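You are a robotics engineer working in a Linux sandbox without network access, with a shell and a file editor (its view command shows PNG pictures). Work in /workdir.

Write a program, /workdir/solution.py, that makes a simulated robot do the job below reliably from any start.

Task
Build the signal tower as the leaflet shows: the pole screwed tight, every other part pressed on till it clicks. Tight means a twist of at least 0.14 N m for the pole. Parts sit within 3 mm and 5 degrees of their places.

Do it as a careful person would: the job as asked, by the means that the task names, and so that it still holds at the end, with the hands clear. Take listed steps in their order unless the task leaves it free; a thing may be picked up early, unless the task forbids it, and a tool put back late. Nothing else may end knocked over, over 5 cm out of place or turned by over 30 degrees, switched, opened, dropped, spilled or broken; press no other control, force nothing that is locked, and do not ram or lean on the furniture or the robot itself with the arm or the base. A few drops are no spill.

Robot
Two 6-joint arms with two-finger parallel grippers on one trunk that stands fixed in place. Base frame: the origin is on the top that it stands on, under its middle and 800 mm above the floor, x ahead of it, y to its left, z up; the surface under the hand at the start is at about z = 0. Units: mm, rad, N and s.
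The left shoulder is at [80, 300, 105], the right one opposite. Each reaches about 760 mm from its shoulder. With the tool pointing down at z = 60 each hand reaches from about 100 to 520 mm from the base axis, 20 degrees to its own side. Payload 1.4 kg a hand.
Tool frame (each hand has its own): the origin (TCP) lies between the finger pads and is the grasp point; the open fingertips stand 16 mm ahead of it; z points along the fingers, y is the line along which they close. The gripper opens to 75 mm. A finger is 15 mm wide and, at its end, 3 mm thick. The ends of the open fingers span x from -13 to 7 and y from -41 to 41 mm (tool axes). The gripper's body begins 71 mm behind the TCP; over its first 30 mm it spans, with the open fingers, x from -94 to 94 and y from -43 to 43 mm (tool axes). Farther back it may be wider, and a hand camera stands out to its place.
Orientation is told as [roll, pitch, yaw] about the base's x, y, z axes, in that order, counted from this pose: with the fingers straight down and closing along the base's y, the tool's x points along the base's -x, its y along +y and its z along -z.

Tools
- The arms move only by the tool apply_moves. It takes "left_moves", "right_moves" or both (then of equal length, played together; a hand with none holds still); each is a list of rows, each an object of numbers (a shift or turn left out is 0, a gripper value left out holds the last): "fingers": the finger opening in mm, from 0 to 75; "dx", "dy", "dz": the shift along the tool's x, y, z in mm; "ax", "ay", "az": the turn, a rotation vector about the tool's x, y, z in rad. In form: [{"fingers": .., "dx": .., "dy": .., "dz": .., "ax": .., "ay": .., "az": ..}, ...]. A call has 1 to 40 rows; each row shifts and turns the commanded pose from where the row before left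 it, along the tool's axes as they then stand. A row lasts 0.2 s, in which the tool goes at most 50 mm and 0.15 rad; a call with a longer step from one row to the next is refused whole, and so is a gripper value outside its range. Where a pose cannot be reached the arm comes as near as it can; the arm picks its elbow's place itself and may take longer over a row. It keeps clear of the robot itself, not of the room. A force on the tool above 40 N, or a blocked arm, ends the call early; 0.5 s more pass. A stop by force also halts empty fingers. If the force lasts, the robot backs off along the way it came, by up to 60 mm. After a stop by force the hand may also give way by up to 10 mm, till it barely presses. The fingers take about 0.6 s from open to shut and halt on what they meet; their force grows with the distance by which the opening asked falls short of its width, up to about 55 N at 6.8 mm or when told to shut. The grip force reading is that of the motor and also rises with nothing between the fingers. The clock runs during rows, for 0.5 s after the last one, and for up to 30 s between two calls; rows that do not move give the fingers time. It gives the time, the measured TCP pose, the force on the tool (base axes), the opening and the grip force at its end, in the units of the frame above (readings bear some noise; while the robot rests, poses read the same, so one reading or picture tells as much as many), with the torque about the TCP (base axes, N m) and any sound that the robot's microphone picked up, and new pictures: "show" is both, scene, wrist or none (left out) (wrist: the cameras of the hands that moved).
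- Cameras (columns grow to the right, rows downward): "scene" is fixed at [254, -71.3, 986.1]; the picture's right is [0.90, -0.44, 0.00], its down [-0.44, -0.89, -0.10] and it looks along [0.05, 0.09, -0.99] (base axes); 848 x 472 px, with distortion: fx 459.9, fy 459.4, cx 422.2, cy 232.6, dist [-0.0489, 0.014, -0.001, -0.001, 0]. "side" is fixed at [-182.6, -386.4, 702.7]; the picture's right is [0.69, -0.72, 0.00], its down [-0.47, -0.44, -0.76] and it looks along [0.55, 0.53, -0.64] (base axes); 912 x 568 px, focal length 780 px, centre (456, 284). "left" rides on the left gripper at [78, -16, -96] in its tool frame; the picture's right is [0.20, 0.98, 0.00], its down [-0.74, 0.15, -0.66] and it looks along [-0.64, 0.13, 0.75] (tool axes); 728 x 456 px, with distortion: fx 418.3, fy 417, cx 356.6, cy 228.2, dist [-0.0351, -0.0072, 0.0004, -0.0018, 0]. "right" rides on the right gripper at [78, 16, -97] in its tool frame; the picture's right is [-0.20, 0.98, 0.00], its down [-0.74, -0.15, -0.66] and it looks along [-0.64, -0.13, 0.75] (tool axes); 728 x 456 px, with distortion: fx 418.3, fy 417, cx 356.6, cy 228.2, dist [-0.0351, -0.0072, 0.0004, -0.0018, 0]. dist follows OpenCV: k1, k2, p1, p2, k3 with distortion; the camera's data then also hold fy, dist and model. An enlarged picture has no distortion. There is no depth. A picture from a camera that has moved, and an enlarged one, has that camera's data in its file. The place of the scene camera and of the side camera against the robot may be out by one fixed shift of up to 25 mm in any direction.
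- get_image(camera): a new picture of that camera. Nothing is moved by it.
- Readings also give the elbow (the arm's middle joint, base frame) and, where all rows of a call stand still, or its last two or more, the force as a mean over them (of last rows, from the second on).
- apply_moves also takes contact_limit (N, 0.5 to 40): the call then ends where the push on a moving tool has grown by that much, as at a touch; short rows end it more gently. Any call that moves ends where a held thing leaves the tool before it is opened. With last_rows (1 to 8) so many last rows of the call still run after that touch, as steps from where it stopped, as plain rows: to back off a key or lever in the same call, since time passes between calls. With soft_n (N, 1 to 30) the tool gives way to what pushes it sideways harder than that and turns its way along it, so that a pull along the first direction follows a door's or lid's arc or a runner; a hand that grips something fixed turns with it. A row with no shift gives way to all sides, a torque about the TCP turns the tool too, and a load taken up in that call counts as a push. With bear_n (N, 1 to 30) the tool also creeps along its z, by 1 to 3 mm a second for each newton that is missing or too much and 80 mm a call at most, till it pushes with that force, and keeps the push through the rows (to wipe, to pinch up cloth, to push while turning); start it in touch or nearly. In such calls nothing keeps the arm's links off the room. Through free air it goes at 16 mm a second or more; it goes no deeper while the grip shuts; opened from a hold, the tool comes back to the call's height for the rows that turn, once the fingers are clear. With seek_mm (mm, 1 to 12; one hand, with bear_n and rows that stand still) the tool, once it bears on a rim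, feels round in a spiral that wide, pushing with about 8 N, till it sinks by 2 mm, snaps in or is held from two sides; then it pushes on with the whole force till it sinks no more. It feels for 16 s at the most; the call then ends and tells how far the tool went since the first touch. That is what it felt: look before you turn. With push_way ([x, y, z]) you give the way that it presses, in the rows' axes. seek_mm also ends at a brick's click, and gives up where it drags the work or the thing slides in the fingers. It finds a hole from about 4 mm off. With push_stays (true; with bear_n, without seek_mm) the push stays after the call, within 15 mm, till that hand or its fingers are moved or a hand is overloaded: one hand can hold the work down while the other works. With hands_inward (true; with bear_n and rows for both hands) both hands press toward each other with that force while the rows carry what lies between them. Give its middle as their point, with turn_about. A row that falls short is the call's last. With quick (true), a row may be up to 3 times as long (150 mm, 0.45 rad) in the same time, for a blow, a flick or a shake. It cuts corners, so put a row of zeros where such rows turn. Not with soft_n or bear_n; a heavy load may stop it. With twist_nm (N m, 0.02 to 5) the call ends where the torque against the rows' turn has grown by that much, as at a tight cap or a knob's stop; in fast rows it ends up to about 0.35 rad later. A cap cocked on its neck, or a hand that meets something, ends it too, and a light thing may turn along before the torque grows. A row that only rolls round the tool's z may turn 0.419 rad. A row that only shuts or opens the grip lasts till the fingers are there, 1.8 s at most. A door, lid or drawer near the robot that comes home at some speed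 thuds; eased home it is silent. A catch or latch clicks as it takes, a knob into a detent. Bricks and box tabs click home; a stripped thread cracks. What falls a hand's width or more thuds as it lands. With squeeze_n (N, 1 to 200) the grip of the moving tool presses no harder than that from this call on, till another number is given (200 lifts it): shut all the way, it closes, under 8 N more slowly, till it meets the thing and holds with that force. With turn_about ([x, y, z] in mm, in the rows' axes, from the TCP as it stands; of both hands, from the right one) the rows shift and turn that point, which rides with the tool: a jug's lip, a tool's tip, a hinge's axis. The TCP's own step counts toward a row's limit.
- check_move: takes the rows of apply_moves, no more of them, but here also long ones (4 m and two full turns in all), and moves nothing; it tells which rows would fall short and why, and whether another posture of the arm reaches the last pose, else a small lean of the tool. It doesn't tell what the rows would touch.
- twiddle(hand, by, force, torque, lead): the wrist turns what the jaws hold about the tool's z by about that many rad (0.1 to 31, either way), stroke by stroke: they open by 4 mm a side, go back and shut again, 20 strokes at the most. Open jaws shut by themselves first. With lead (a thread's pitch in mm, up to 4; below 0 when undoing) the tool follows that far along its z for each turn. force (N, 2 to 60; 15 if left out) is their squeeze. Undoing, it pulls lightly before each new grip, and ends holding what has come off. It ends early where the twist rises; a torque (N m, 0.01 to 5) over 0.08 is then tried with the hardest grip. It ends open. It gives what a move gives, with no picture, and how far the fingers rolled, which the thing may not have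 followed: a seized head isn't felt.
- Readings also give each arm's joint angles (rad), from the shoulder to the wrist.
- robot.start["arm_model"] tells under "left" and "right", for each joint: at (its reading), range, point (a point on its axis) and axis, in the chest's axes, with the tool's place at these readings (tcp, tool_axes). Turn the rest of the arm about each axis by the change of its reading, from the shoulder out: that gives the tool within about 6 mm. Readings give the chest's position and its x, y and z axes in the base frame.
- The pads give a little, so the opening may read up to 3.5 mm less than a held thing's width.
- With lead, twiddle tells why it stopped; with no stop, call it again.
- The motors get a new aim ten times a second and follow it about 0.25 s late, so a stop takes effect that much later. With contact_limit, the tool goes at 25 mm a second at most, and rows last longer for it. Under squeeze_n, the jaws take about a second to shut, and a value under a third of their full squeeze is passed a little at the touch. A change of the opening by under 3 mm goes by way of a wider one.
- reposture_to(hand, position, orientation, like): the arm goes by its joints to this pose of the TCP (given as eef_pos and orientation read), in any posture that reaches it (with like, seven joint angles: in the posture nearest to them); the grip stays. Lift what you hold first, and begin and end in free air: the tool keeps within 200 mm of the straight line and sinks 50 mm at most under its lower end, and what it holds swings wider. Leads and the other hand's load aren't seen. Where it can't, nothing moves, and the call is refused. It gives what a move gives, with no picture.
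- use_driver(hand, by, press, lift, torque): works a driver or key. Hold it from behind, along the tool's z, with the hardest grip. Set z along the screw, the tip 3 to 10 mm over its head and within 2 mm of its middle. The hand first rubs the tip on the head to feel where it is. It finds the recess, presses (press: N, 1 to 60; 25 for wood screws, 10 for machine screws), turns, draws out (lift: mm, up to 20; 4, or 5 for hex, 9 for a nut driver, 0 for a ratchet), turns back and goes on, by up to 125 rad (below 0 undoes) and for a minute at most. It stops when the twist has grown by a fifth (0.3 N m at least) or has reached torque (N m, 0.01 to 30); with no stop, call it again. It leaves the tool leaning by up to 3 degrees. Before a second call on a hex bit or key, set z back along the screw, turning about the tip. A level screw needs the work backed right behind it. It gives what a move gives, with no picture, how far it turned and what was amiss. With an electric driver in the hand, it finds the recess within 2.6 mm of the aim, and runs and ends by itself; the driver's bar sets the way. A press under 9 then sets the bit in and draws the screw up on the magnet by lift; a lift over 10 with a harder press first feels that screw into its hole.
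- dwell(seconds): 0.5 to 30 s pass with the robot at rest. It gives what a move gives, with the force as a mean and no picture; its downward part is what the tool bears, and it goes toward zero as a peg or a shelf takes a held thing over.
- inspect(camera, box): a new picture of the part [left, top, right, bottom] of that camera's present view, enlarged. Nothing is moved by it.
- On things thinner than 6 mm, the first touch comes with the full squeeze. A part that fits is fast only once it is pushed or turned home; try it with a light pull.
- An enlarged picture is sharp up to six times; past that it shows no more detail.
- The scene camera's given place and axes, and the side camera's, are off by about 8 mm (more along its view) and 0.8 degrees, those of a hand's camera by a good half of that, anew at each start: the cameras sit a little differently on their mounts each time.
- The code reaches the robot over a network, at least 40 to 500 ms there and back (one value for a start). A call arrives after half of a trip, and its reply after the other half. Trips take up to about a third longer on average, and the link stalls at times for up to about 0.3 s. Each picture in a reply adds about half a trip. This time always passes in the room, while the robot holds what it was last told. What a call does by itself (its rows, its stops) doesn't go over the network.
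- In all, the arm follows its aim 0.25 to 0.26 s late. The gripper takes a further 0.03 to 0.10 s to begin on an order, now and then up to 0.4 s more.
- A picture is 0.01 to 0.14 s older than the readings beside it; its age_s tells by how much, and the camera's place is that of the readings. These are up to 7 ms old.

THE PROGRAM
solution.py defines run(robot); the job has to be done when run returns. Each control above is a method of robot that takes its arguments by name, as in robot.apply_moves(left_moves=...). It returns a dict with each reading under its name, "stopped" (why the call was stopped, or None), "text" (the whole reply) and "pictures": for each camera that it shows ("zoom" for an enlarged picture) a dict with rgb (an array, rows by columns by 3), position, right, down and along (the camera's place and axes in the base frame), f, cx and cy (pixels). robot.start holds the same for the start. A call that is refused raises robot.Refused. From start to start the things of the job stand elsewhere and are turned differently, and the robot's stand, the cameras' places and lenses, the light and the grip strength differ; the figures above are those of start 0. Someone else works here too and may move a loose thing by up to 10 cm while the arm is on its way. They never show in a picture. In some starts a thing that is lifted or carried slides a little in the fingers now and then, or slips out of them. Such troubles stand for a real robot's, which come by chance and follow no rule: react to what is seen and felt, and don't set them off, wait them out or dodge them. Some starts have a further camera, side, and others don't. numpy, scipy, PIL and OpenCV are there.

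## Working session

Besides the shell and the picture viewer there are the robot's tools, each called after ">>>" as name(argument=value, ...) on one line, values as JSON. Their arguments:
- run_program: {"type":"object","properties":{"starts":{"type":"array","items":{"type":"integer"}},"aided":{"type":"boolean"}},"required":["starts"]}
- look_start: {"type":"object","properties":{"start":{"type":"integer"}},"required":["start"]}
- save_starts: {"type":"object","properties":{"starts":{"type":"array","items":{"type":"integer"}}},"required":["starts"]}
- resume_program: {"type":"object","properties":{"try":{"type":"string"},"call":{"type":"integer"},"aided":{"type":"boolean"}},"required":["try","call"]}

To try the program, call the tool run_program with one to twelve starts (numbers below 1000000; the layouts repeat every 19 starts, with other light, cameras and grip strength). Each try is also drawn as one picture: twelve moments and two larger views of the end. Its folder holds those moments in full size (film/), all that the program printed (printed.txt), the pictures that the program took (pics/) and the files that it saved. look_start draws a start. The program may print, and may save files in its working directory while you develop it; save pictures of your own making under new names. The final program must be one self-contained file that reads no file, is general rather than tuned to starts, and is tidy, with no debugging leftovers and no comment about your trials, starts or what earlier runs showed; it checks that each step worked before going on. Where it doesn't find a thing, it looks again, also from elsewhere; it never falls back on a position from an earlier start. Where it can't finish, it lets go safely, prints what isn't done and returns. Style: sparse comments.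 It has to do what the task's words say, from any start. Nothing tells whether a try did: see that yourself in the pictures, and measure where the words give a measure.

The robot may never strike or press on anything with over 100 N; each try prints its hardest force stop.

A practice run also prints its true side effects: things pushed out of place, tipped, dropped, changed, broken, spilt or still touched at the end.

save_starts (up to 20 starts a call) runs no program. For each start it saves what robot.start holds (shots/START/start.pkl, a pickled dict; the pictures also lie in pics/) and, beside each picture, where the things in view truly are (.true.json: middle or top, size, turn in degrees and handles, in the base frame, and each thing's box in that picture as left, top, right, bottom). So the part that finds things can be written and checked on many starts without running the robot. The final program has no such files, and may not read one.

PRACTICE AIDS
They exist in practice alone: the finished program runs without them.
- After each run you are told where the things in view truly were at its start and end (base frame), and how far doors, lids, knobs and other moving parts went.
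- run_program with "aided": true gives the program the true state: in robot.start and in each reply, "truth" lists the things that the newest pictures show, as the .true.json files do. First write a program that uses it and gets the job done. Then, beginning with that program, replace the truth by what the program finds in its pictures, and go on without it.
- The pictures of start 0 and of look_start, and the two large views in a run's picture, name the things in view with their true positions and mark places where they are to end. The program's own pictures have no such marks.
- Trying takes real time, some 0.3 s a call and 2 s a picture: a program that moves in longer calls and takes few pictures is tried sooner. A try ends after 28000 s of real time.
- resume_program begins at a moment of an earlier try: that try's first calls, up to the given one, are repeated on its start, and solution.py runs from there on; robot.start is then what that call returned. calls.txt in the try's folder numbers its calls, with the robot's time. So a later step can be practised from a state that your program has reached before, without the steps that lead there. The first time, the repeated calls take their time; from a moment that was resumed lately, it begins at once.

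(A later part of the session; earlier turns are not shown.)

```bash
cd /workdir; cat src/a_geometry.py src/b_shapes.py src/c_vision.py
```

```text
"""Builds the signal tower: screws the pole onto the foot, then presses the other parts on in the leaflet's order."""
from dataclasses import dataclass
from functools import lru_cache

import cv2
import numpy as np
from scipy import ndimage
from scipy.optimize import least_squares
from scipy.spatial.transform import Rotation

UP = np.array([0., 0, 1])
DOWN = np.diag([-1., 1, -1])


def unit(v):
    return v / np.maximum(np.sqrt((v * v).sum(-1, keepdims=True)), 1e-9)


def length(v):
    return np.linalg.norm(v, axis=-1)


def rot(v):
    return Rotation.from_rotvec(np.reshape(v, (-1, 3))).as_matrix().reshape(np.shape(v) + (3,))


def rotvec(R):
    return Rotation.from_matrix(R).as_rotvec()


def about(axis, angle):
    return rot(np.multiply.outer(angle, np.eye(3)[axis]))


def heading(angle):
    return np.stack([np.cos(angle), np.sin(angle), 0 * angle], -1)


def bearing(v):
    return np.arctan2(v[..., 1], v[..., 0])


def grid(*values):
    """All combinations of the values, as one flat array for each."""
    return [g.ravel() for g in np.meshgrid(*values, indexing="ij")]


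def frame_of(axis):
    x, y, z = axis
    sign = 1. if z >= 0 else -1.
    a = -1 / (sign + z)
    return np.array([[1 + sign * x * x * a, x * y * a, x], [sign * x * y * a, sign + y * y * a, y], [-sign * x, -y, z]])


def degrees_between(a, b):
    return np.degrees(np.arccos(np.clip(a @ b, -1, 1)))


def turn_between(a, b):
    return rot(unit(np.cross(a, b)) * np.radians(degrees_between(a, b)))


class Setback(Exception):
    """A step did not work; it may on another try."""


# ---------------------------------------------------------------- kinematics

class Chain:
    """One arm. Joint angles: swing, shoulder, elbow, wrist pitch, wrist side, roll."""
    LOW = np.array([-2.3, -1.3, .42, -1.536, -1.4, -2.059])
    HIGH = np.array([2.3, 2., 2.95, 1.536, 1.4, 2.059])
    OFFSET, UPPER, FORE, BEND, WRIST = 20., 264., np.hypot(245, 60), np.arctan2(60, 245), 74.
    TOOL = np.array([44., 0, 166.3])

    def __init__(self, base):
        self.base = base

    def links(self, q):
        """Shoulder, elbow, wrist, the crossing of the last two axes, TCP; and the tool's axes."""
        out = heading(q[..., 0])
        def along(angle):
            return out * np.sin(angle)[..., None] + UP * np.cos(angle)[..., None]
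        pitch = q[..., 1] + q[..., 2] + q[..., 3]
        shoulder = self.base + self.OFFSET * out
        elbow = shoulder + self.UPPER * along(q[..., 1])
        wrist = elbow + self.FORE * along(q[..., 1] + q[..., 2] - self.BEND)
        cross = wrist + self.WRIST * along(pitch)
        R = about(2, q[..., 0]) @ about(1, pitch - np.pi) @ about(0, q[..., 4]) @ about(2, q[..., 5]) @ DOWN
        return shoulder, elbow, wrist, cross, cross + R @ self.TOOL, R

    def pose(self, q):
        return self.links(q)[4:]

    def joints(self, p, R):
        """Joint angles of tool poses, NaN where they are out of reach."""
        w = p - R @ self.TOOL - self.base
        swing = bearing(w)
        M = about(2, -swing) @ R @ DOWN
        pitch = np.arctan2(M[..., 0, 2], M[..., 2, 2]) + np.pi
        r = np.hypot(w[..., 0], w[..., 1]) - self.OFFSET - self.WRIST * np.sin(pitch)
        z = w[..., 2] - self.WRIST * np.cos(pitch)
        c = (r ** 2 + z ** 2 - self.UPPER ** 2 - self.FORE ** 2) / (2 * self.UPPER * self.FORE)
        knee = np.arccos(np.where(abs(c) < 1, c, np.nan))
        lift = np.arctan2(r, z) - np.arctan2(self.FORE * np.sin(knee), self.UPPER + self.FORE * np.cos(knee))
        return np.stack([swing, lift, knee + self.BEND, pitch - lift - knee - self.BEND,
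                         -np.arcsin(np.clip(M[..., 1, 2], -1, 1)), np.arctan2(M[..., 1, 0], M[..., 1, 1])], -1)

    def jacobian(self, q, point):
        """Motion of a point that rides with the tool (rows 0 to 2) and its turn (rows 3 to 5) for each joint."""
        shoulder, elbow, wrist, cross, _, R = self.links(q)
        side = heading(q[0] + np.pi / 2)
        axes = np.array([UP, side, side, side, np.cross(side, unit(wrist - cross)), -R[:, 2]])
        return np.c_[np.cross(axes, point - np.array([self.base, shoulder, elbow, wrist, cross, cross])), axes].T


# ---------------------------------------------------------------- shapes

class Shape:
    """A round part: its outline (radius, height) from bottom to top, and the circles that show on it.

    A circle is (radius, height, and the slopes in degrees of the two faces that must look at the camera).
    Edges lower than shaded are lost in the part's shadow; lower than bare it lacks the part's colour.
    """

    def __init__(self, outline, circles, bulk=None, shaded=-1, bare=-1):
        self.outline = np.array(outline, float)
        self.circles = np.array(circles, float)
        self.radius, self.height = self.outline.max(0)
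        self.shaded, self.bare = shaded, bare
        self.bulk = bulk or [(self.radius, self.height)]
        d = unit(np.diff(self.outline, axis=0))
        self.normals = np.c_[d[:, 1], -d[:, 0]]

    def inside(self, X, margin):
        z = X[..., 2]
        r = np.interp(z, self.outline[1:-1, 1], self.outline[1:-1, 0])
        return (z > -margin) & (z < self.height + margin) & (np.hypot(X[..., 0], X[..., 1]) < r + margin)

    @lru_cache(maxsize=None)
    def samples(self, step):
        """Points on the rings, with the normals of the faces that meet there; and points on the walls."""
        corners = [(*p, a, b, False) for p, a, b in zip(self.outline[1:-1], self.normals[:-1], self.normals[1:])
                   if a[0] * b[1] > a[1] * b[0]]
        drawn = [(r, z, *heading(np.radians(slopes))[:, :2], True) for r, z, *slopes in self.circles]
        rings = []
        for r, z, a, b, always in corners + drawn:
            out = heading(np.linspace(0, 2 * np.pi, max(12, int(2 * np.pi * r / step)), endpoint=False))
            rings.append((r * out + z * UP, np.cross(UP, out), a[0] * out + a[1] * UP, b[0] * out + b[1] * UP,
                          np.full(len(out), always)))
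        walls = [(*(p + (i + .5) / count * (q - p)), *n) for p, q, n in zip(self.outline, self.outline[1:], self.normals)
                 if n[0] > .3 for count in [int(np.linalg.norm(q - p) / step + .3)] for i in range(count)]
        return [np.concatenate(column) for column in zip(*rings)], np.reshape(walls, (-1, 4))

    def edges(self, eye, step):
        """Points and tangents of the edges seen from eye, all in the shape's own frame."""
        (X, T, A, B, always), walls = self.samples(1.25 ** round(np.log(step) / np.log(1.25)))
        sight = unit(eye - X)
        a, b = (sight * A).sum(1), (sight * B).sum(1)
        shown = np.where(always, np.minimum(a, b) > .05, a * b < 0)
        r, z, nr, nz = np.tile(walls.T, 2)[..., None]
        c = (r - nz * (eye[2] - z) / nr)[:, 0] / max(np.hypot(eye[0], eye[1]), 1e-6)
        out = heading(bearing(eye) + np.arccos(np.clip(c, -1, 1)) * np.repeat([-1, 1], len(walls)))
        X, T = np.vstack([X[shown], (r * out + z * UP)[abs(c) < 1]]), np.vstack([T[shown], (nr * UP - nz * out)[abs(c) < 1]])
        depths = 1.5 * ((2 * self.radius + self.height) / 1.5) ** (np.arange(13)[:, None] / 13)
        seen = ~self.inside(X[:, None] + unit(eye - X)[:, None] * depths, -.25).any(1) & (X[:, 2] > self.shaded)
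        return X[seen], T[seen]


FOOT = Shape([(0, 0), (60, 0), (60, 14), (59.4, 15.4), (58, 16), (5.5, 22), (5.5, 33), (4.8, 34), (0, 34)],
             [(4.8, 34, 40, 90), (5.3, 22, 0, 80), (59.6, 15, 0, 80)], bulk=[(60, 17), (30, 20), (6, 34)], shaded=1)
SCREWS = 45 * heading(np.arange(4) * np.pi / 2) + 19.5 * UP
POLE = Shape([(0, 0), (11.6, 0), (12.35, .9), (12.35, 49.7), (11.9, 50), (8.9, 50), (8.9, 60.4), (7.4, 62), (0, 62)],
             [(12.3, 14.3, 0, 0), (12.15, 49.9, 0, 90), (7.4, 62, 45, 90), (12, .4, -90, 0), (6.5, 0, -90, -90)])
SOCKET = [(8.4, 0, 90, 90), (6.25, 0, 90, 90), (20.8, -1.6, 0, 45)]
RECESS = [(24.1, .5, -90, 0), (21.3, 0, -90, -90)]
TERMINAL = Shape([(0, 0), (23.9, 0), (24.75, .9), (24.7, 31.2), (23.9, 32), (20.85, 32), (20.85, 36.4), (19.2, 38), (0, 38)],
                 [*np.add(SOCKET, [0, 38, 0, 0]), (24.7, 31.2, 0, 45), (24.75, 13.5, 0, 0), (24.7, 24.3, 0, 0), RECESS[0],
                  (9.3, 0, -90, -90)])
LENS = Shape([(0, 0), (23.7, 0), (24.5, .9), (24.5, 41.6), (24.1, 42), (20.8, 42), (20.8, 46.4), (19.2, 48), (0, 48)],
             [*np.add(SOCKET, [0, 48, 0, 0]), (24.25, 41.9, 0, 90), (20.85, 42, 0, 90), *RECESS])
LAMP = Shape([(0, 0), (3.2, 0), (4.6, 1.5), (4.6, 9), (8.45, 9), (8.45, 30), (7.4, 31), (0, 31)],
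             [(8.25, 30.5, 0, 90), (8.45, 9, -90, 0)], bare=8.9)
COVER = Shape([(0, 0), (23.2, 0), (24.15, 1.3), (24.2, 14.8), (23.4, 16.4), (22, 17), (0, 17)], [(23.35, 16.5, 0, 90), *RECESS])


@dataclass(frozen=True)
class Part:
    """A piece of the tower, and the height of its underside there."""
    name: str
    shape: Shape
    colour: str
    seat: float


BASE = Part("foot", FOOT, "black", 0)
STACK = [Part("pole", POLE, "metal", 23), Part("terminal unit", TERMINAL, "black", 73),
         Part("green lamp", LAMP, "green", 102.5), Part("green lens", LENS, "green", 106),
         Part("yellow lamp", LAMP, "yellow", 144.5), Part("yellow lens", LENS, "yellow", 148),
         Part("red lamp", LAMP, "red", 186.5), Part("red lens", LENS, "red", 190), Part("top cover", COVER, "black", 232)]


@dataclass
class Pose:
    """Where a round part is: the middle of its underside, and its axis."""
    p: np.ndarray
    axis: np.ndarray

    def at(self, height):
        return self.p + height * self.axis

    def out_of(self, p, R):
        return Pose(p + R @ self.p, R @ self.axis)

    def within(self, p, R):
        return Pose((self.p - p) @ R, self.axis @ R)

    @property
    def tilt(self):
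        return degrees_between(self.axis, UP)


def solid(shape, pose, margin=1.):
    return lambda X: shape.inside((X - pose.p) @ frame_of(pose.axis), margin)


# Along the tool's z: the x of a finger's slanted edge, and the finger's thickness. Its straight edge is at x = 7.
FINGER_Z = np.array([-71., -55, -42, -35, -20, 0, 16])
FINGER_X = np.array([-96., -94, -66, -55, -39, -17, -6])
FINGER_THICK = np.array([30., 30, 28, 24, 16, 9, 3])
FINGER_EDGE = 7.
PAD_EDGE = np.array([(5.3, 0, 15), (-5.7, 0, 15), (-17.8, 0, 1.5), (-28, 0, -11)])
TIP = np.array([0., 0, 15])


def in_fingers(X, opening, margin):
    x, y, z = X[..., 0], abs(X[..., 1]) - opening / 2, X[..., 2]
    return ((z < FINGER_Z[-1] + margin) & (x < FINGER_EDGE + margin) & (x > np.interp(z, FINGER_Z, FINGER_X) - margin)
            & (y > -margin) & (y < np.interp(z, FINGER_Z, FINGER_THICK) + margin))


# ---------------------------------------------------------------- vision

HUES = {"red": (358, 12), "yellow": (43, 8), "green": (135, 22), "blue": (217, 12)}


def ramp(x, zero, one):
    return np.clip((x - zero) / (one - zero), 0, 1)


def sample(image, u):
    """The image's values at a list or a table of picture points."""
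    values = cv2.remap(image, np.float32(u).reshape(len(u), -1, 2), None, cv2.INTER_LINEAR)
    return values.reshape(u.shape[:-1] + image.shape[2:])


def doubled(n):
    """Directions with twice their angle, so that opposite ones count alike."""
    return np.float32(np.c_[n[:, 0] ** 2 - n[:, 1] ** 2, 2 * n[:, 0] * n[:, 1]])


def camera_pose(picture):
    u, _, v = np.linalg.svd(np.array([picture["right"], picture["down"], picture["along"]]).T)
    return np.array(picture["position"], float), u @ v


class Eye:
    """A camera without distortion, and the solids known to block its sight."""

    def __init__(self, picture, t, R, blockers=()):
        self.t, self.R, self.blockers = t, R, list(blockers)
        self.f = np.array([picture["f"], picture.get("fy", picture["f"])])
        self.c = np.array([picture["cx"], picture["cy"]])
        self.size = np.array(picture["rgb"].shape[1::-1])

    def project(self, X):
        c = (X - self.t) @ self.R
        return self.f * c[..., :2] / np.maximum(c[..., 2:], 1) + self.c

    def on_level(self, u, z):
        d = np.concatenate([(u - self.c) / self.f, np.ones(u.shape[:-1] + (1,))], -1) @ self.R.T
        return self.t + d * (z - self.t[2]) / np.minimum(d[..., 2:], -.05)

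    def scale(self, X):
        return self.f[0] / max((X - self.t) @ self.R[:, 2], 1)

    def holds(self, u, margin=4):
        return ((u > margin) & (u < self.size - margin)).all(-1)

    def sees(self, X):
        seen = self.holds(self.project(X))
        if not self.blockers:
            return seen
        rays = X[:, None] + unit(self.t - X)[:, None] * np.r_[0:60:2., 60:300:4.][:, None]
        ahead = (rays - self.t) @ self.R[:, 2] > 20
        for blocker in self.blockers:
            seen &= ~(blocker(rays) & ahead).any(1)
        return seen

    def outline(self, shape, pose, step):
        F = frame_of(pose.axis)
        X, T = shape.edges((self.t - pose.p) @ F, step)
        return X @ F.T + pose.p, T @ F.T

    def share_seen(self, shape, pose):
        return self.sees(self.outline(shape, pose, 4.)[0]).mean()

    def trace(self, X, T):
        """Picture points and picture normals of edge points with tangents."""
        u = self.project(X)
        d = unit(self.project(X + .1 * T) - u)
        return u, np.c_[-d[:, 1], d[:, 0]]

    def pull(self, X, n):
        """How far the picture of each point X moves along n for a shift of X."""
        c = (X - self.t) @ self.R
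        return np.c_[n * self.f, -(n * self.f * c[:, :2]).sum(1) / c[:, 2]] / c[:, 2:] @ self.R.T


class View(Eye):
    """A picture; grain tells the direction of the edge at each pixel."""

    def __init__(self, picture, t, R, blockers=()):
        super().__init__(picture, t, R, blockers)
        self.rgb, self.tints = picture["rgb"], {}
        if np.any(picture.get("dist", 0)):
            K = np.array([[self.f[0], 0, self.c[0]], [0, self.f[1], self.c[1]], [0, 0, 1]])
            self.rgb = cv2.undistort(self.rgb, K, np.array(picture["dist"], float))
        self.tone = cv2.GaussianBlur(np.sqrt(self.rgb.astype(np.float32) + 10), (0, 0), .8)
        gx, gy = cv2.Sobel(self.tone, -1, 1, 0) / 8, cv2.Sobel(self.tone, -1, 0, 1) / 8
        self.contrast = (gx * gx + gy * gy).sum(2, keepdims=True)
        self.grain = np.dstack([(gx * gx - gy * gy).sum(2), 2 * (gx * gy).sum(2)]) / (self.contrast + .01)

    def tint(self, colour):
        """How surely each pixel has a colour, from 0 to 1."""
        if colour not in self.tints:
            hue, saturation, value = cv2.split(cv2.cvtColor(self.rgb.astype(np.float32), cv2.COLOR_RGB2HSV))
            chroma = saturation * value / (value + 40)
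            if colour in HUES:
                middle, width = HUES[colour]
                tint = ramp(chroma, .14, .3) * ramp(abs((hue - middle + 180) % 360 - 180), width + 8, width)
            elif colour == "brass":
                tint = ramp(self.tone[..., 0] - self.tone[..., 2], .8, 1.8)
            elif colour == "black":
                tint = ramp(chroma, .3, .18) * ramp(value, 150, 110)
            else:
                tint = np.maximum(ramp(chroma, .3, .18), self.tint("blue"))
            self.tints[colour] = tint
        return self.tints[colour]

    def snap(self, u, n, reach):
        """Offset along n from u to the likeliest edge, and that edge's strength."""
        s = np.arange(-np.ceil(reach) - 1, np.ceil(reach) + 1.01, .5)
        across = u[:, None] + n[:, None] * s[:, None]
        t = np.c_[-n[:, 1], n[:, 0]][:, None]
        line = np.mean([cv2.remap(self.tone, (across + k * t).astype(np.float32), None, cv2.INTER_LINEAR,
                                  borderMode=cv2.BORDER_REPLICATE) for k in (-1.5, 0, 1.5)], 0)
        g = np.linalg.norm(line[:, 2:] - line[:, :-2], axis=2)
        before, g, after, s = g[:, :-2], g[:, 1:-1], g[:, 2:], s[2:-2]
        peak = (g >= after) & (g > before)
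        best = np.arange(len(u)), (peak * g / (g + .4) * np.exp(-.8 * (s / reach) ** 2)).argmax(1)
        a, b, c, peak = before[best], g[best], after[best], peak[best]
        return s[best[1]] + peak * .25 * (a - c) / np.minimum(a - 2 * b + c, -1e-6), b * peak


def robust_step(J, off, strength, reach, prior, prior_off):
    x = np.zeros(J.shape[1])
    for _ in range(5):
        w = strength ** 2 / (strength ** 2 + .02) / (1 + ((off - J @ x) / (.35 * reach)) ** 2) * 60 / len(off) / reach ** 2
        x = np.linalg.solve((J.T * w) @ J + prior, J.T @ (w * off) + prior @ prior_off)
    return x


def fit(view, shape, pose, reach=2.5, prior=None, spread=(30., 30., 30.), tilt_spread=20.):
    """Pulls the shape's edges onto the picture's. Gives the pose and the share of its edges that were found."""
    prior, half, k = prior or pose, shape.height / 2, view.scale(pose.at(shape.height / 2))
    weight = np.diag(np.r_[spread, np.radians([tilt_spread] * 2)] ** -2.)
    for mm in np.r_[np.geomspace(reach, .5, 7), .4, .4]:
        X, T = view.outline(shape, pose, max(.7, 4 / k))
        seen = view.sees(X)
        if seen.sum() < max(12, .25 * len(X)):
            return pose, 0.
        X, T, F, px = X[seen], T[seen], frame_of(pose.axis), max(mm * k, 1.5)
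        u, n = view.trace(X, T)
        off, strength = view.snap(u, n, px)
        a = view.pull(X, n)
        x = robust_step(np.c_[a, np.cross(X - pose.at(half), a) @ F[:, :2]], off, strength, px, weight,
                        np.r_[prior.at(half) - pose.at(half), np.cross(pose.axis, prior.axis) @ F[:, :2]])
        axis = rot(F[:, :2] @ x[3:]) @ pose.axis
        pose = Pose(pose.at(half) + x[:3] - half * axis, axis)
    return pose, float(np.mean((strength > .1) & (abs(off) < max(.8, .3 * k))))


def sketch(view, part, pose, step):
    """What a part should look like: edge points with their normals, and (colour, weight, points) for its faces."""
    shape, F, k = part.shape, frame_of(pose.axis), view.scale(pose.p)
    X, T = view.outline(shape, pose, step)
    body = view.project(X[(X - pose.p) @ pose.axis > shape.bare])
    rim = body[np.argmax(heading(np.arange(0, 6.28, .2))[:, :2] @ body.T, 1)]
    middle, facing = rim.mean(0), unit(view.t - pose.p) @ pose.axis
    faces = [(part.colour, .6, np.vstack([middle + share * (rim - middle) for share in (.4, .6, .8)]))]
    if part.colour in HUES:
        faces.append((part.colour, -.5, rim + 3.5 * k * unit(rim - middle)))
    if part.colour == "black" and shape is not FOOT and facing > .3:
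        ring = view.project(pose.at(shape.height) + 7.6 * heading(np.arange(0, 6.28, .2)) @ F.T)
        faces.append(("brass", .3 if shape is TERMINAL else -.3, ring))
    if shape is POLE and abs(facing) < .6:
        height, across = grid(np.arange(3, 49, step), (-8, -4, 4, 8))
        sheen = pose.at(height[:, None]) + across[:, None] * unit(np.cross(view.t - pose.p, pose.axis))
        X, T = np.vstack([X, sheen]), np.vstack([T, 0 * sheen + pose.axis])
    return X, *view.trace(X, T), faces


def likeness(view, part, pose):
    """How well the picture shows that part in that pose, up to 1."""
    X, u, n, faces = sketch(view, part, pose, max(.7, 3 / view.scale(pose.p)))
    seen = view.sees(X)
    if seen.sum() < max(12, .3 * len(X)):
        return 0.
    score = np.mean([(sample(view.grain, u + s * n) * doubled(n)).sum(1) for s in (-.5, .5)], 0)[seen].mean()
    return score + sum(weight * sample(view.tint(colour), at).mean() - max(weight, 0) for colour, weight, at in faces)


def slide(view, part, poses, radius, level=False, peaks=1):
    """Slides the sketch of each pose over the picture by up to radius mm. Gives (match, pose), best first."""
    shape = part.shape
    middle = poses[0].at(shape.height / 2)
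    zoom = min(1., 1.2 / view.scale(middle))
    k = zoom * view.scale(middle)
    m, pad = int(radius * k) + 1, int(k * (np.hypot(shape.radius, shape.height / 2) * 1.5 + 20))
    corner = view.project(middle) - (m + pad) / zoom
    colours = [part.colour, "brass"] if part.colour == "black" else [part.colour]
    patch = np.dstack([cv2.warpAffine(layer, np.c_[np.eye(2), -corner], (int(2 * (m + pad) / zoom),) * 2)
                       for layer in (view.grain, *map(view.tint, colours))])
    patch = cv2.GaussianBlur(cv2.resize(patch, (2 * (m + pad),) * 2, interpolation=cv2.INTER_AREA), (0, 0), .7 * k)
    found = []
    for pose in poses:
        _, u, n, faces = sketch(view, part, pose, 1.5)
        marks = [(u, slice(2), doubled(n))] + [(at, 2 + colours.index(colour), weight / 2) for colour, weight, at in faces]
        stencil = np.zeros((2 * pad, 2 * pad, patch.shape[2]), np.float32)
        for at, layer, value in marks:
            column, row = np.clip(np.round((at - corner + .5) * zoom - .5).astype(int) - m, 0, 2 * pad - 1).T
            np.add.at(stencil[..., layer], (row, column), value / len(at))
        x, y, w, h = cv2.boundingRect(np.uint8(stencil.any(2)))
        match = cv2.matchTemplate(patch[y:y + h + 2 * m, x:x + w + 2 * m], stencil[y:y + h, x:x + w], cv2.TM_CCORR)
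        match -= sum(max(weight, 0) / 2 for _, weight, _ in faces)
        middle = pose.at(shape.height / 2)
        for _ in range(peaks):
            _, best, _, at = cv2.minMaxLoc(match)
            cv2.circle(match, at, int(k * shape.radius), -9, -1)
            shift = view.R[:, :2] @ (np.array(at) - m) / zoom / view.scale(middle)
            if level:
                shift = view.on_level(view.project(middle + shift), middle[2]) - middle
            found.append((best, Pose(pose.p + shift, pose.axis)))
    return sorted(found, key=lambda f: -f[0])


def refind(view, part, pose, radius, depths=(0.,), **prior):
    """Finds a part that is within radius mm of pose and turned about alike."""
    sight = unit(pose.p - view.t)
    starts = slide(view, part, [Pose(pose.p + d * sight, pose.axis) for d in depths], radius)
    starts = [pose] + [start for _, start in starts[:2]]
    return max((fit(view, part.shape, start, **prior) for start in starts), key=lambda f: f[1])


def resting_height(shape, axis):
    """The height of a part's middle over what it rests on."""
    return abs(axis[2]) * shape.height / 2 + length(axis[:2]) * shape.radius


def resting(shape, spot, tilts):
    """Poses with the part's middle over a spot, tipped by these angles in all directions."""
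    poses = []
    for tilt in np.radians(tilts):
        count = max(1, round(np.sin(tilt) * (14 + shape.height / 4)))
        axes = np.sin(tilt) * heading(np.arange(count) * 2 * np.pi / count) + np.cos(tilt) * UP
        poses += [Pose(spot + resting_height(shape, axis) * UP - shape.height / 2 * axis, axis) for axis in axes]
    return poses


def climb(view, part, pose):
    """Tips a pose and moves it along the line of sight for as long as its sketch gets better."""
    half, turn = part.shape.height / 2, .17
    for _ in range(7):
        middle = pose.at(half)
        axes = rot(turn * heading(np.arange(0, 6.2, 1.05)) @ frame_of(pose.axis).T) @ pose.axis
        nearer = [Pose(pose.p + k * turn * (view.t - middle), pose.axis) for k in (0, -.2, .2)]
        best = slide(view, part, nearer + [Pose(middle - half * axis, axis) for axis in axes], 4)[0][1]
        if best.axis is pose.axis and abs((best.p - pose.p) @ view.R[:, 2]) < .1:
            turn /= 2
        pose = best
        if turn < .04:
            break
    return pose


def search(view, part, spots, radius, tilts, count, close=False):
    """Looks for a part within radius of spots on the table. Gives (likeness, pose), best first."""
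    shape, starts, chosen = part.shape, [], []
    for spot in spots:
        starts += slide(view, part, resting(shape, spot, tilts), radius, level=True, peaks=1 + (radius > 30))
    for _, start in sorted(starts, key=lambda s: -s[0] - .05 * s[1].axis[2]):
        near = [c for c in chosen if np.linalg.norm(c.at(shape.height / 2) - start.at(shape.height / 2)) < 15]
        if len(chosen) < count and len(near) < 4:
            chosen += [start] * all(degrees_between(c.axis, start.axis) > 20 for c in near)
    if close:
        chosen += [climb(view, part, start) for start in chosen]
    poses = [fit(view, shape, start, spread=(10, 10, 6), tilt_spread=1. if part is BASE else 15.)[0] for start in chosen]
    return sorted(((likeness(view, part, pose) + .04 * pose.axis[2], pose) for pose in poses), key=lambda f: -f[0])


def search_all(view, part, thorough=False):
    """Looks for a part on all of the table that a picture shows."""
    shape = part.shape
    if part.colour in HUES:
        _, _, stats, middles = cv2.connectedComponentsWithStats(np.uint8(view.tint(part.colour) > .5))
        spots = view.on_level(middles[1:], 6 + shape.height / 2)
        areas = stats[1:, cv2.CC_STAT_AREA] / np.array([view.scale(spot) for spot in spots]) ** 2
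        spots, radius = spots[(areas > .7 * shape.radius ** 2) & (areas < 16 * shape.radius ** 2)], shape.radius + 2
    else:
        spots, radius = np.transpose(grid(*(np.arange(low + 75, high, 150) for low, high in AREA.T), [0])), 77
    spots[:, 2] = 0 if part is BASE else 6
    tilts = (0,) if part is BASE else (0, 30, 90, 180) if thorough else (0, 20) if part.colour == "black" else (0, 90)
    return search(view, part, spots[view.holds(view.project(spots), -60)], radius, tilts, 12)


def find_tips(view, opening):
    """The point between the fingertips, in a view whose camera is given in the tool's frame; and how well it fits."""
    share = np.linspace(.1, .9, 10)[:, None, None]
    X = (PAD_EDGE[:-1] + share * np.diff(PAD_EDGE, axis=0)).reshape(-1, 3) + [0, opening / 2, 0]
    X, T = np.vstack([X, X * [1, -1, 1]]), np.tile(np.diff(PAD_EDGE, axis=0), (2 * len(share), 1))
    found = []
    for shift in (across * view.R[:, 0] + down * view.R[:, 1] for across in (-4, 0, 4) for down in (-4, 0, 4)):
        for px in (10, 7, 5, 3, 2, 1.5, 1.5):
            u, n = view.trace(X + shift, unit(T))
            off, strength = view.snap(u, n, px)
            shift = shift + robust_step(view.pull(X + shift, n), off, strength, px, np.eye(3) / 50, -shift)
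        found.append((TIP + shift, np.mean((strength > .1) & (abs(off) < .8))))
    return max(found, key=lambda f: f[1])


def find_screws(view, foot):
    """Picture points of the dark sockets in the foot's bright screw heads."""
    x, y = np.meshgrid(*[np.arange(-58, 58, .25)] * 2)
    X = foot.at(SCREWS[0, 2]) + np.dstack([x, y]) @ frame_of(foot.axis)[:, :2].T
    flat = sample(view.tone.mean(2), view.project(X))
    ring = np.min([ndimage.shift(flat, 11 * way[:2], order=0) for way in heading(np.arange(0, 6.2, .52))], 0)
    depth = cv2.GaussianBlur(ring - flat, (0, 0), 2) * (abs(np.hypot(x, y) - 45) < 11)
    spots = []
    while len(spots) < 4 and depth.max() > .5:
        at = np.unravel_index(depth.argmax(), depth.shape)
        distance = np.hypot(x - x[at], y - y[at])
        dark = np.maximum(flat[at] + .8 * depth[at] - flat, 0) * (distance < 2.6)
        dark = np.minimum(dark, .5 * dark.max())
        spots.append(np.average(X, (0, 1), dark[..., None].repeat(3, 2)))
        depth[distance < 40] = 0
    spots = np.reshape(spots, (-1, 3))
    return view.project(spots[view.sees(spots)]) if len(spots) else np.zeros((0, 2))
```

```bash
cd /workdir; cat src/d_arm.py src/e_world.py
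```

```text
# ---------------------------------------------------------------- arms

class Arm:
    """An arm with its calibration. Poses and joint angles are the true ones, unless they are called read."""
    FRICTION = np.array([.005, .010, .012, .009, .006, .006])
    STIFFNESS = np.array([80., 80, 80, 10, 10, 10])

    def __init__(self, robot, name):
        self.robot, self.name = robot, name
        start = robot.start
        self.side = 1 if name == "left" else -1
        points = np.array(start["arm_model"][name]["point"]) + start["chest position"]
        self.chain = Chain(np.array([*points[0, :2], points[1, 2]]))
        self.offsets, self.mount_error, self.zoom = np.zeros(6), np.zeros(6), 1.
        self.take(start)
        self.aim, self.grip, self.held, self.clicks = self.read.copy(), 75., None, 0
        self.plain = start["pictures"][name]
        p, R = self.chain.pose(self.read)
        t, C = camera_pose(self.plain)
        self.mount = (t - p) @ R, R.T @ C

    def take(self, reply):
        R = Rotation.from_euler("xyz", reply[self.name + "_orientation"]).as_matrix() @ DOWN
        self.read = self.chain.joints(np.array(reply[self.name + "_eef_pos"]), R)
        self.opening = reply[self.name + "_opening"]
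        self.reply = reply

    @property
    def q(self):
        return self.read + self.offsets

    def pose(self, q=None):
        return self.chain.pose(self.q if q is None else q)

    def joints(self, p, R):
        return self.chain.joints(p, R)

    def room(self, q):
        """The distance to the nearest joint limit; negative where q can't be had."""
        both = np.stack([q, q - self.offsets])
        return np.nan_to_num(np.minimum(both - Chain.LOW, Chain.HIGH - both).min((0, -1)), nan=-1)

    def grips(self, shape):
        return -5 < self.opening - 2 * shape.radius < 2.5

    def camera(self, q, error=None):
        error = self.mount_error if error is None else error
        p, R = self.chain.pose(q)
        C = R @ self.mount[1]
        return p + R @ self.mount[0] + C @ error[:3], C @ rot(error[3:])

    def eye(self, q, picture=None):
        """The hand's camera in a posture, with a picture if there is one."""
        (p, R), opening = self.pose(q), self.opening
        fingers = [lambda X: in_fingers((X - p) @ R, opening, 1.5)]
        eye = View(picture, *self.camera(q), fingers) if picture else Eye(self.plain, *self.camera(q), fingers)
        eye.f = eye.f * self.zoom
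        return eye

    def look(self, at=None, half=None):
        """A picture of the hand's camera; with at, enlarged to about half mm around that point."""
        if at is None:
            picture = self.robot.get_image(camera=self.name)["pictures"][self.name]
        else:
            eye = self.eye(self.q)
            reach = eye.size * np.clip(half * eye.scale(at) / eye.size[1], .09, .49)
            u = np.clip(eye.project(at), reach, eye.size - reach)
            picture = self.robot.inspect(camera=self.name, box=np.r_[u - reach, u + reach].round().tolist())["pictures"]["zoom"]
        t, C = camera_pose(picture)
        R = C @ self.mount[1].T
        self.read = self.chain.joints(t - R @ self.mount[0], R)
        return self.eye(self.q, picture)

    def between(self, a, b, step):
        """Postures from a (left out) to b, no more than a row apart."""
        p, R = self.chain.pose(np.linspace(a, b, 9))
        rows = max(length(np.diff(p, axis=0)).max() / step, length(rotvec(R[:-1].transpose(0, 2, 1) @ R[1:])).max() / .135)
        return list(np.linspace(a, b, int(8 * rows) + 2)[1:])

    def play(self, stations, fingers=None, step=40., **options):
        """Moves through postures, with one row for each that is near."""
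        self.grip = self.grip if fingers is None else fingers
        if np.isnan(stations).any():
            raise Setback("a pose is out of reach")
        path = [self.aim]
        for q in [*stations, stations[-1]]:
            path += self.between(path[-1], np.clip(q - self.offsets, Chain.LOW + .004, Chain.HIGH - .004), step)
        for first in range(1, len(path), 40):
            aims = np.array(path[first - 1:first + 40])
            p, R = self.chain.pose(aims)
            steps = np.c_[np.einsum("nij,ni->nj", R[:-1], np.diff(p, axis=0)), rotvec(R[:-1].transpose(0, 2, 1) @ R[1:])]
            rows = [dict(zip(("dx", "dy", "dz", "ax", "ay", "az"), row.tolist())) for row in steps]
            rows[0]["fingers"] = float(self.grip)
            self.take(self.robot.apply_moves(**{self.name + "_moves": rows}, **options))
            self.clicks += any(sound in self.reply["text"] for sound in ("snap", "click"))
            self.aim = aims[-1]
            if self.reply["stopped"] or "out of reach" in self.reply["text"]:
                self.aim = self.read.copy()
                raise Setback(self.reply["stopped"] or "a pose is out of reach")

    def fingers(self, opening, **options):
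        self.play([self.aim + self.offsets] * 3, opening, **options)

    def synchronise(self):
        """Rows are relative, and stops lose count of them: this tells the arm its aim outright."""
        p, R = self.chain.pose(self.aim)
        self.take(self.robot.reposture_to(hand=self.name, position=p.tolist(), like=list(self.reply[self.name + "_joint angles"]),
                                          orientation=Rotation.from_matrix(R @ DOWN).as_euler("xyz").tolist()))

    def line(self, p, R, step=6.):
        """Postures along the straight way to a pose."""
        p0, R0 = self.pose()
        s = np.linspace(0, 1, int(length(p - p0) / step) + 2)[1:, None]
        return self.joints(p0 + s * (p - p0), R0 @ rot(s * rotvec(R0.T @ R)))

    def glide(self, p, R, within=np.inf, step=6.):
        """A short, exact move: each joint is led by as much as friction holds it back. Gives the miss."""
        for _ in range(4):
            way = self.line(p, R, step)
            self.play(way + self.FRICTION * np.tanh((way - self.q) / .002))
            miss = length(p - self.pose()[0])
            if miss < within:
                break
        return miss

    def loaded(self, q, point, force):
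        """The aim with which the soft joints, held in posture q, push with a force at a point."""
        return q + force @ self.chain.jacobian(q, point)[:3] / 1000 / self.STIFFNESS


def calibrate(arms, sightings, tips, foot):
    """Joint offsets, camera mounts and focal lengths. Gives the foot's place.

    sightings holds (arm, read joints, the foot in the camera's frame), tips each arm's fingertips in its camera's frame.
    """
    def misses(x):
        out = [(x[:2] - foot[:2]) / 30]
        for i, arm in enumerate(arms):
            offsets, error, (stretch,) = np.split(x[2 + 13 * i:15 + 13 * i], [6, 12])
            k, (t, C) = np.array([1, 1, 1 + stretch]), arm.mount
            out += [offsets / .04, error / [3, 3, 6, .008, .008, .008], [stretch / .02]]
            out += [(t + C @ (error[:3] + rot(error[3:]) @ (tip * k)) - TIP) for tip in tips[arm.name]]
            for _, read, seen in (s for s in sightings if s[0] is arm):
                pose = Pose(seen.p * k, seen.axis).out_of(*arm.camera(read + offsets, error))
                out += [(pose.p - [*x[:2], 0]) / .8, pose.axis[:2] / .005]
        return np.concatenate(out)

    x = least_squares(misses, np.r_[foot[:2], np.zeros(13 * len(arms))], loss="soft_l1", f_scale=2, x_scale="jac").x
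    for i, arm in enumerate(arms):
        arm.offsets, arm.mount_error, (stretch,) = np.split(x[2 + 13 * i:15 + 13 * i], [6, 12])
        arm.zoom = 1 + stretch
    return np.array([*x[:2], 0])


# ---------------------------------------------------------------- the table from above

AREA = np.array([[40., -380], [640, 520]])
BOARD_TOP, RACK_TOP, CLUTTER_TOP = 12., 24., 75.
LEAFLET_SIZE, LEAFLET_LEAN = np.array([420., 297]), np.radians(64)


def top_view(robot, scale=1.25):
    """Enlarged pictures of the scene camera, joined into one that looks straight down with x up and y to the left."""
    plain = robot.get_image(camera="scene")["pictures"]["scene"]
    whole = View(plain, *camera_pose(plain))
    x, y = np.meshgrid(*(np.arange(high, low, -1 / scale) for low, high in AREA.T), indexing="ij")
    X = np.dstack([x, y, 0 * x])
    u = whole.project(X)
    shown, coarse = whole.holds(u, 1), sample(whole.rgb, u)
    low, high = u[shown].min(0), u[shown].max(0)
    counts = np.ceil((high - low) / whole.size / whole.scale(X[shown].mean(0)) * scale - .15).astype(int)
    total, weight = coarse * 1e-3, np.full(x.shape + (1,), 1e-3)
    for corner in np.transpose(grid(*map(range, counts))):
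        box = np.clip(low + (high - low) / counts * [corner, corner + 1] + [[-8], [8]], 0, whole.size)
        picture = robot.inspect(camera="scene", box=box.round().ravel().tolist())["pictures"]["zoom"]
        tile = Eye(picture, *camera_pose(picture))
        u = tile.project(X)
        depth = np.clip(np.minimum(u, tile.size - 1 - u).min(-1) - 2, 0, 40) * shown
        if depth.any():
            fine = sample(picture["rgb"], u)
            gain = np.median((coarse[depth > 0] + 1.) / (fine[depth > 0] + 1.), 0)
            total, weight = total + fine * gain * depth[..., None] ** 2, weight + depth[..., None] ** 2
    cy, cx = (AREA[1] - whole.t[:2]) * scale
    picture = dict(rgb=np.clip(total / weight, 0, 255).astype(np.uint8), f=scale * whole.t[2], cx=cx, cy=cy)
    return View(picture, whole.t, np.array([[0., -1, 0], [-1, 0, 0], [0, 0, -1]]))


def leaflet_frame(yaw):
    """Axes along the leaflet's lower edge, up its face, and into it."""
    return about(2, yaw) @ about(1, np.pi / 2 - LEAFLET_LEAN) @ np.array([[0., 0, 1], [1, 0, 0], [0, 1, 0]])


def find_leaflet(view):
    """The middle of the leaflet's lower edge and its yaw: where white paper begins along three sides."""
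    paper, half = view.tone.min(2), LEAFLET_SIZE[0] / 2
    rim = np.array([(s, 0, 0, 1) for s in np.linspace(-half, half, 41)]
                   + [(side * half, up, -side, 0) for side in (1, -1) for up in range(10, 130, 12)])
    best = np.array([520., 50, 0])
    for reach, step, depth in (((110, 150, .06), (3, 6, .02), 3.5), ((4, 10, .02), (1, 2, .005), 1.5)):
        x, y, yaw = grid(*(middle + np.arange(-far, far * 1.01, by) for middle, far, by in zip(best, reach, step)))
        axes = leaflet_frame(yaw)[..., :2].transpose(0, 2, 1)
        inner, outer = (sample(paper, view.project(np.c_[x, y, 0 * x][:, None] + (rim[:, :2] + d * rim[:, 2:]) @ axes))
                        for d in (depth, -depth))
        best = np.c_[x, y, yaw][np.clip(inner - outer, -.5, 3).mean(1).argmax()]
    return np.array([*best[:2], 0]), best[2]


def find_layers(view, things):
    """(height, distance map) for the blue boards, for what is fixed on them, and for clutter."""
    def flat(image, height):
        x, y = np.meshgrid(*(np.arange(low, high) for low, high in AREA.T), indexing="ij")
        return sample(np.float32(image), view.project(np.dstack([x, y, 0 * x + height])))

    def blobs(mask, size):
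        return cv2.morphologyEx(np.uint8(mask), cv2.MORPH_OPEN, np.ones((size, size)))

    free = np.ones(view.rgb.shape[:2], np.uint8)
    for shape, pose in things:
        hull = cv2.convexHull(np.int32(view.project(view.outline(shape, pose, 3.)[0])))
        cv2.polylines(cv2.fillPoly(free, [hull], 0), [hull], True, 0, 9)
    blue = cv2.morphologyEx(blobs(flat(view.tint("blue"), BOARD_TOP) > .7, 15), cv2.MORPH_CLOSE, np.ones((45, 45)))
    boards = np.zeros_like(blue)
    for contour in cv2.findContours(blue, cv2.RETR_EXTERNAL, cv2.CHAIN_APPROX_SIMPLE)[0]:
        if cv2.contourArea(contour) > 6000:
            cv2.fillPoly(boards, [np.int32(cv2.boxPoints(cv2.minAreaRect(contour)))], 1)
    racks = blobs(cv2.erode(boards, np.ones((7, 7))) * flat(free * (view.tint("blue") < .3), RACK_TOP - 3) > .5, 6)
    sharp = view.grain * free[..., None] * view.contrast / (view.contrast + .1)
    texture = cv2.GaussianBlur(length(sharp), (0, 0), 10) - length(cv2.GaussianBlur(sharp, (0, 0), 10))
    clutter = blobs(flat(texture, BOARD_TOP) * (1 - boards) > .2, 20)
    return [(height, cv2.distanceTransform(1 - mask, cv2.DIST_L2, 5) - cv2.distanceTransform(mask, cv2.DIST_L2, 5))
            for height, mask in ((BOARD_TOP, boards), (RACK_TOP, racks), (RACK_TOP, clutter))]


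def outside(*excess):
    """Signed distance to a box, from how far a point lies beyond each pair of its faces."""
    return np.sqrt(sum(np.maximum(e, 0) ** 2 for e in excess)) + np.minimum(np.maximum.reduce(excess), 0)


def cylinder(X, pose, radius, height):
    d = X - pose.p
    h = d @ pose.axis
    return outside(np.sqrt(np.maximum(np.einsum("...i,...i", d, d) - h * h, 0)) - radius, abs(h - height / 2) - height / 2)


class World:
    """What stands on the table. The tower is kept in the base frame, all else on the scene camera's map of it."""

    def __init__(self, arms):
        self.fixtures = [(Pose(np.zeros(3), UP), 65, 900)]
        self.fixtures += [(Pose(arm.chain.base * [1, 1, 0], UP), 48, 150) for arm in arms]
        self.leaflet, self.layers = (np.array([470., 50, 0]), 0.), []
        self.leads, self.misses = {}, []
        self.foot, self.built = None, [BASE]
        self.pairs, self.gain, self.shift = [], 1 + 0j, 0j

    def real(self, X):
        w = self.gain * (X[..., 0] + 1j * X[..., 1]) + self.shift
        return np.stack([w.real, w.imag, X[..., 2]], -1)

    def mapped(self, X):
        w = (X[..., 0] + 1j * X[..., 1] - self.shift) / self.gain
        return np.stack([w.real, w.imag, X[..., 2]], -1)

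    def register(self, mapped, real):
        """Ties the map to the base frame by one more point, unless the thing there has moved meanwhile."""
        a, b = complex(*mapped[:2]), complex(*real[:2])
        if self.pairs and abs(self.gain * a + self.shift - b) > 6 + .05 * min(abs(a - known) for known, _ in self.pairs):
            return
        self.pairs.append((a, b))
        da, db = (np.array(self.pairs) - np.mean(self.pairs, 0)).T
        self.gain = (db @ da.conj() + 1e4) / (da @ da.conj() + 1e4)
        self.shift = b - self.gain * a

    def seat(self, part):
        return Pose(self.foot + part.seat * UP, UP)

    def tower(self):
        return [] if self.foot is None else [(part.shape, self.seat(part)) for part in self.built]

    def loose(self, without=None):
        return [(part.shape, pose) for part, (_, pose) in self.leads.items() if part is not without and part not in self.built]

    def behind_leaflet(self, X):
        s, u, n = np.moveaxis((X - self.leaflet[0]) @ leaflet_frame(self.leaflet[1]), -1, 0)
        return outside(abs(s) - LEAFLET_SIZE[0] / 2, u - LEAFLET_SIZE[1], -n)

    def away(self, X):
        """For each layer: its height, and how far beside it these points of the map are."""
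        cell = np.clip(X[..., :2] - AREA[0], 0, AREA[1] - AREA[0] - 1).astype(int)
        return [(height, distances[cell[..., 0], cell[..., 1]]) for height, distances in self.layers]

    def update(self, view, parts):
        """Takes in a top view. Parts that no longer show where they did are looked for anew."""
        tower = [(shape, Pose(self.mapped(pose.p), UP)) for shape, pose in self.tower()]
        view.blockers = [solid(shape, pose, 3.) for shape, pose in tower[1:]]
        self.leaflet = find_leaflet(view)
        for part in [BASE, *parts]:
            score, pose = self.leads.get(part, (0, None))
            if pose is None or (likeness(view, part, pose) < score - .2 and view.share_seen(part.shape, pose) > .9) or part is BASE:
                self.leads.pop(part, None)
                self.leads.update(self.best_lead(view, part))
        if BASE in self.leads:
            foot = self.real(self.leads[BASE][1].p) * [1, 1, 0]
            if self.foot is None or length(foot - self.foot) > 10:
                self.foot = foot
        self.layers = find_layers(view, tower + [(part.shape, pose) for part, (_, pose) in self.leads.items()])

    def best_lead(self, view, part):
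        misses, half = [spot for missed, spot in self.misses if missed is part], part.shape.height / 2
        ranked = []
        for _, pose in search_all(view, part, thorough=len(misses) > 1):
            level = resting_height(part.shape, pose.axis) + (0 if part is BASE else BOARD_TOP / 2)
            middle, score = view.on_level(view.project(pose.at(half)), level), likeness(view, part, pose)
            if self.behind_leaflet(middle) > 0 and score > .15:
                doubt = .3 * sum(length(middle - spot) < 20 for spot in misses)
                ranked.append((score - doubt, Pose(middle - half * pose.axis, pose.axis)))
        if not ranked:
            return {}
        pose = max(ranked, key=lambda r: r[0])[1]
        return {part: (likeness(view, part, pose), pose)}

    def gap(self, X, without=None):
        """Distance from points to the nearest obstacle other than the table."""
        M = self.mapped(X)
        gaps = [cylinder(X, *fixture) for fixture in self.fixtures] + [self.behind_leaflet(M)]
        gaps += [cylinder(X, pose, *bulk) for shape, pose in self.tower() for bulk in shape.bulk]
        gaps += [cylinder(M - BOARD_TOP / 2 * UP, pose, *shape.bulk[0]) for shape, pose in self.loose(without)]
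        layers = [outside(away, X[..., 2] - height) for height, away in self.away(M)]
        return np.min(gaps + layers[:2] + [np.maximum(unsure, 2.5) for unsure in layers[2:]], 0)
```

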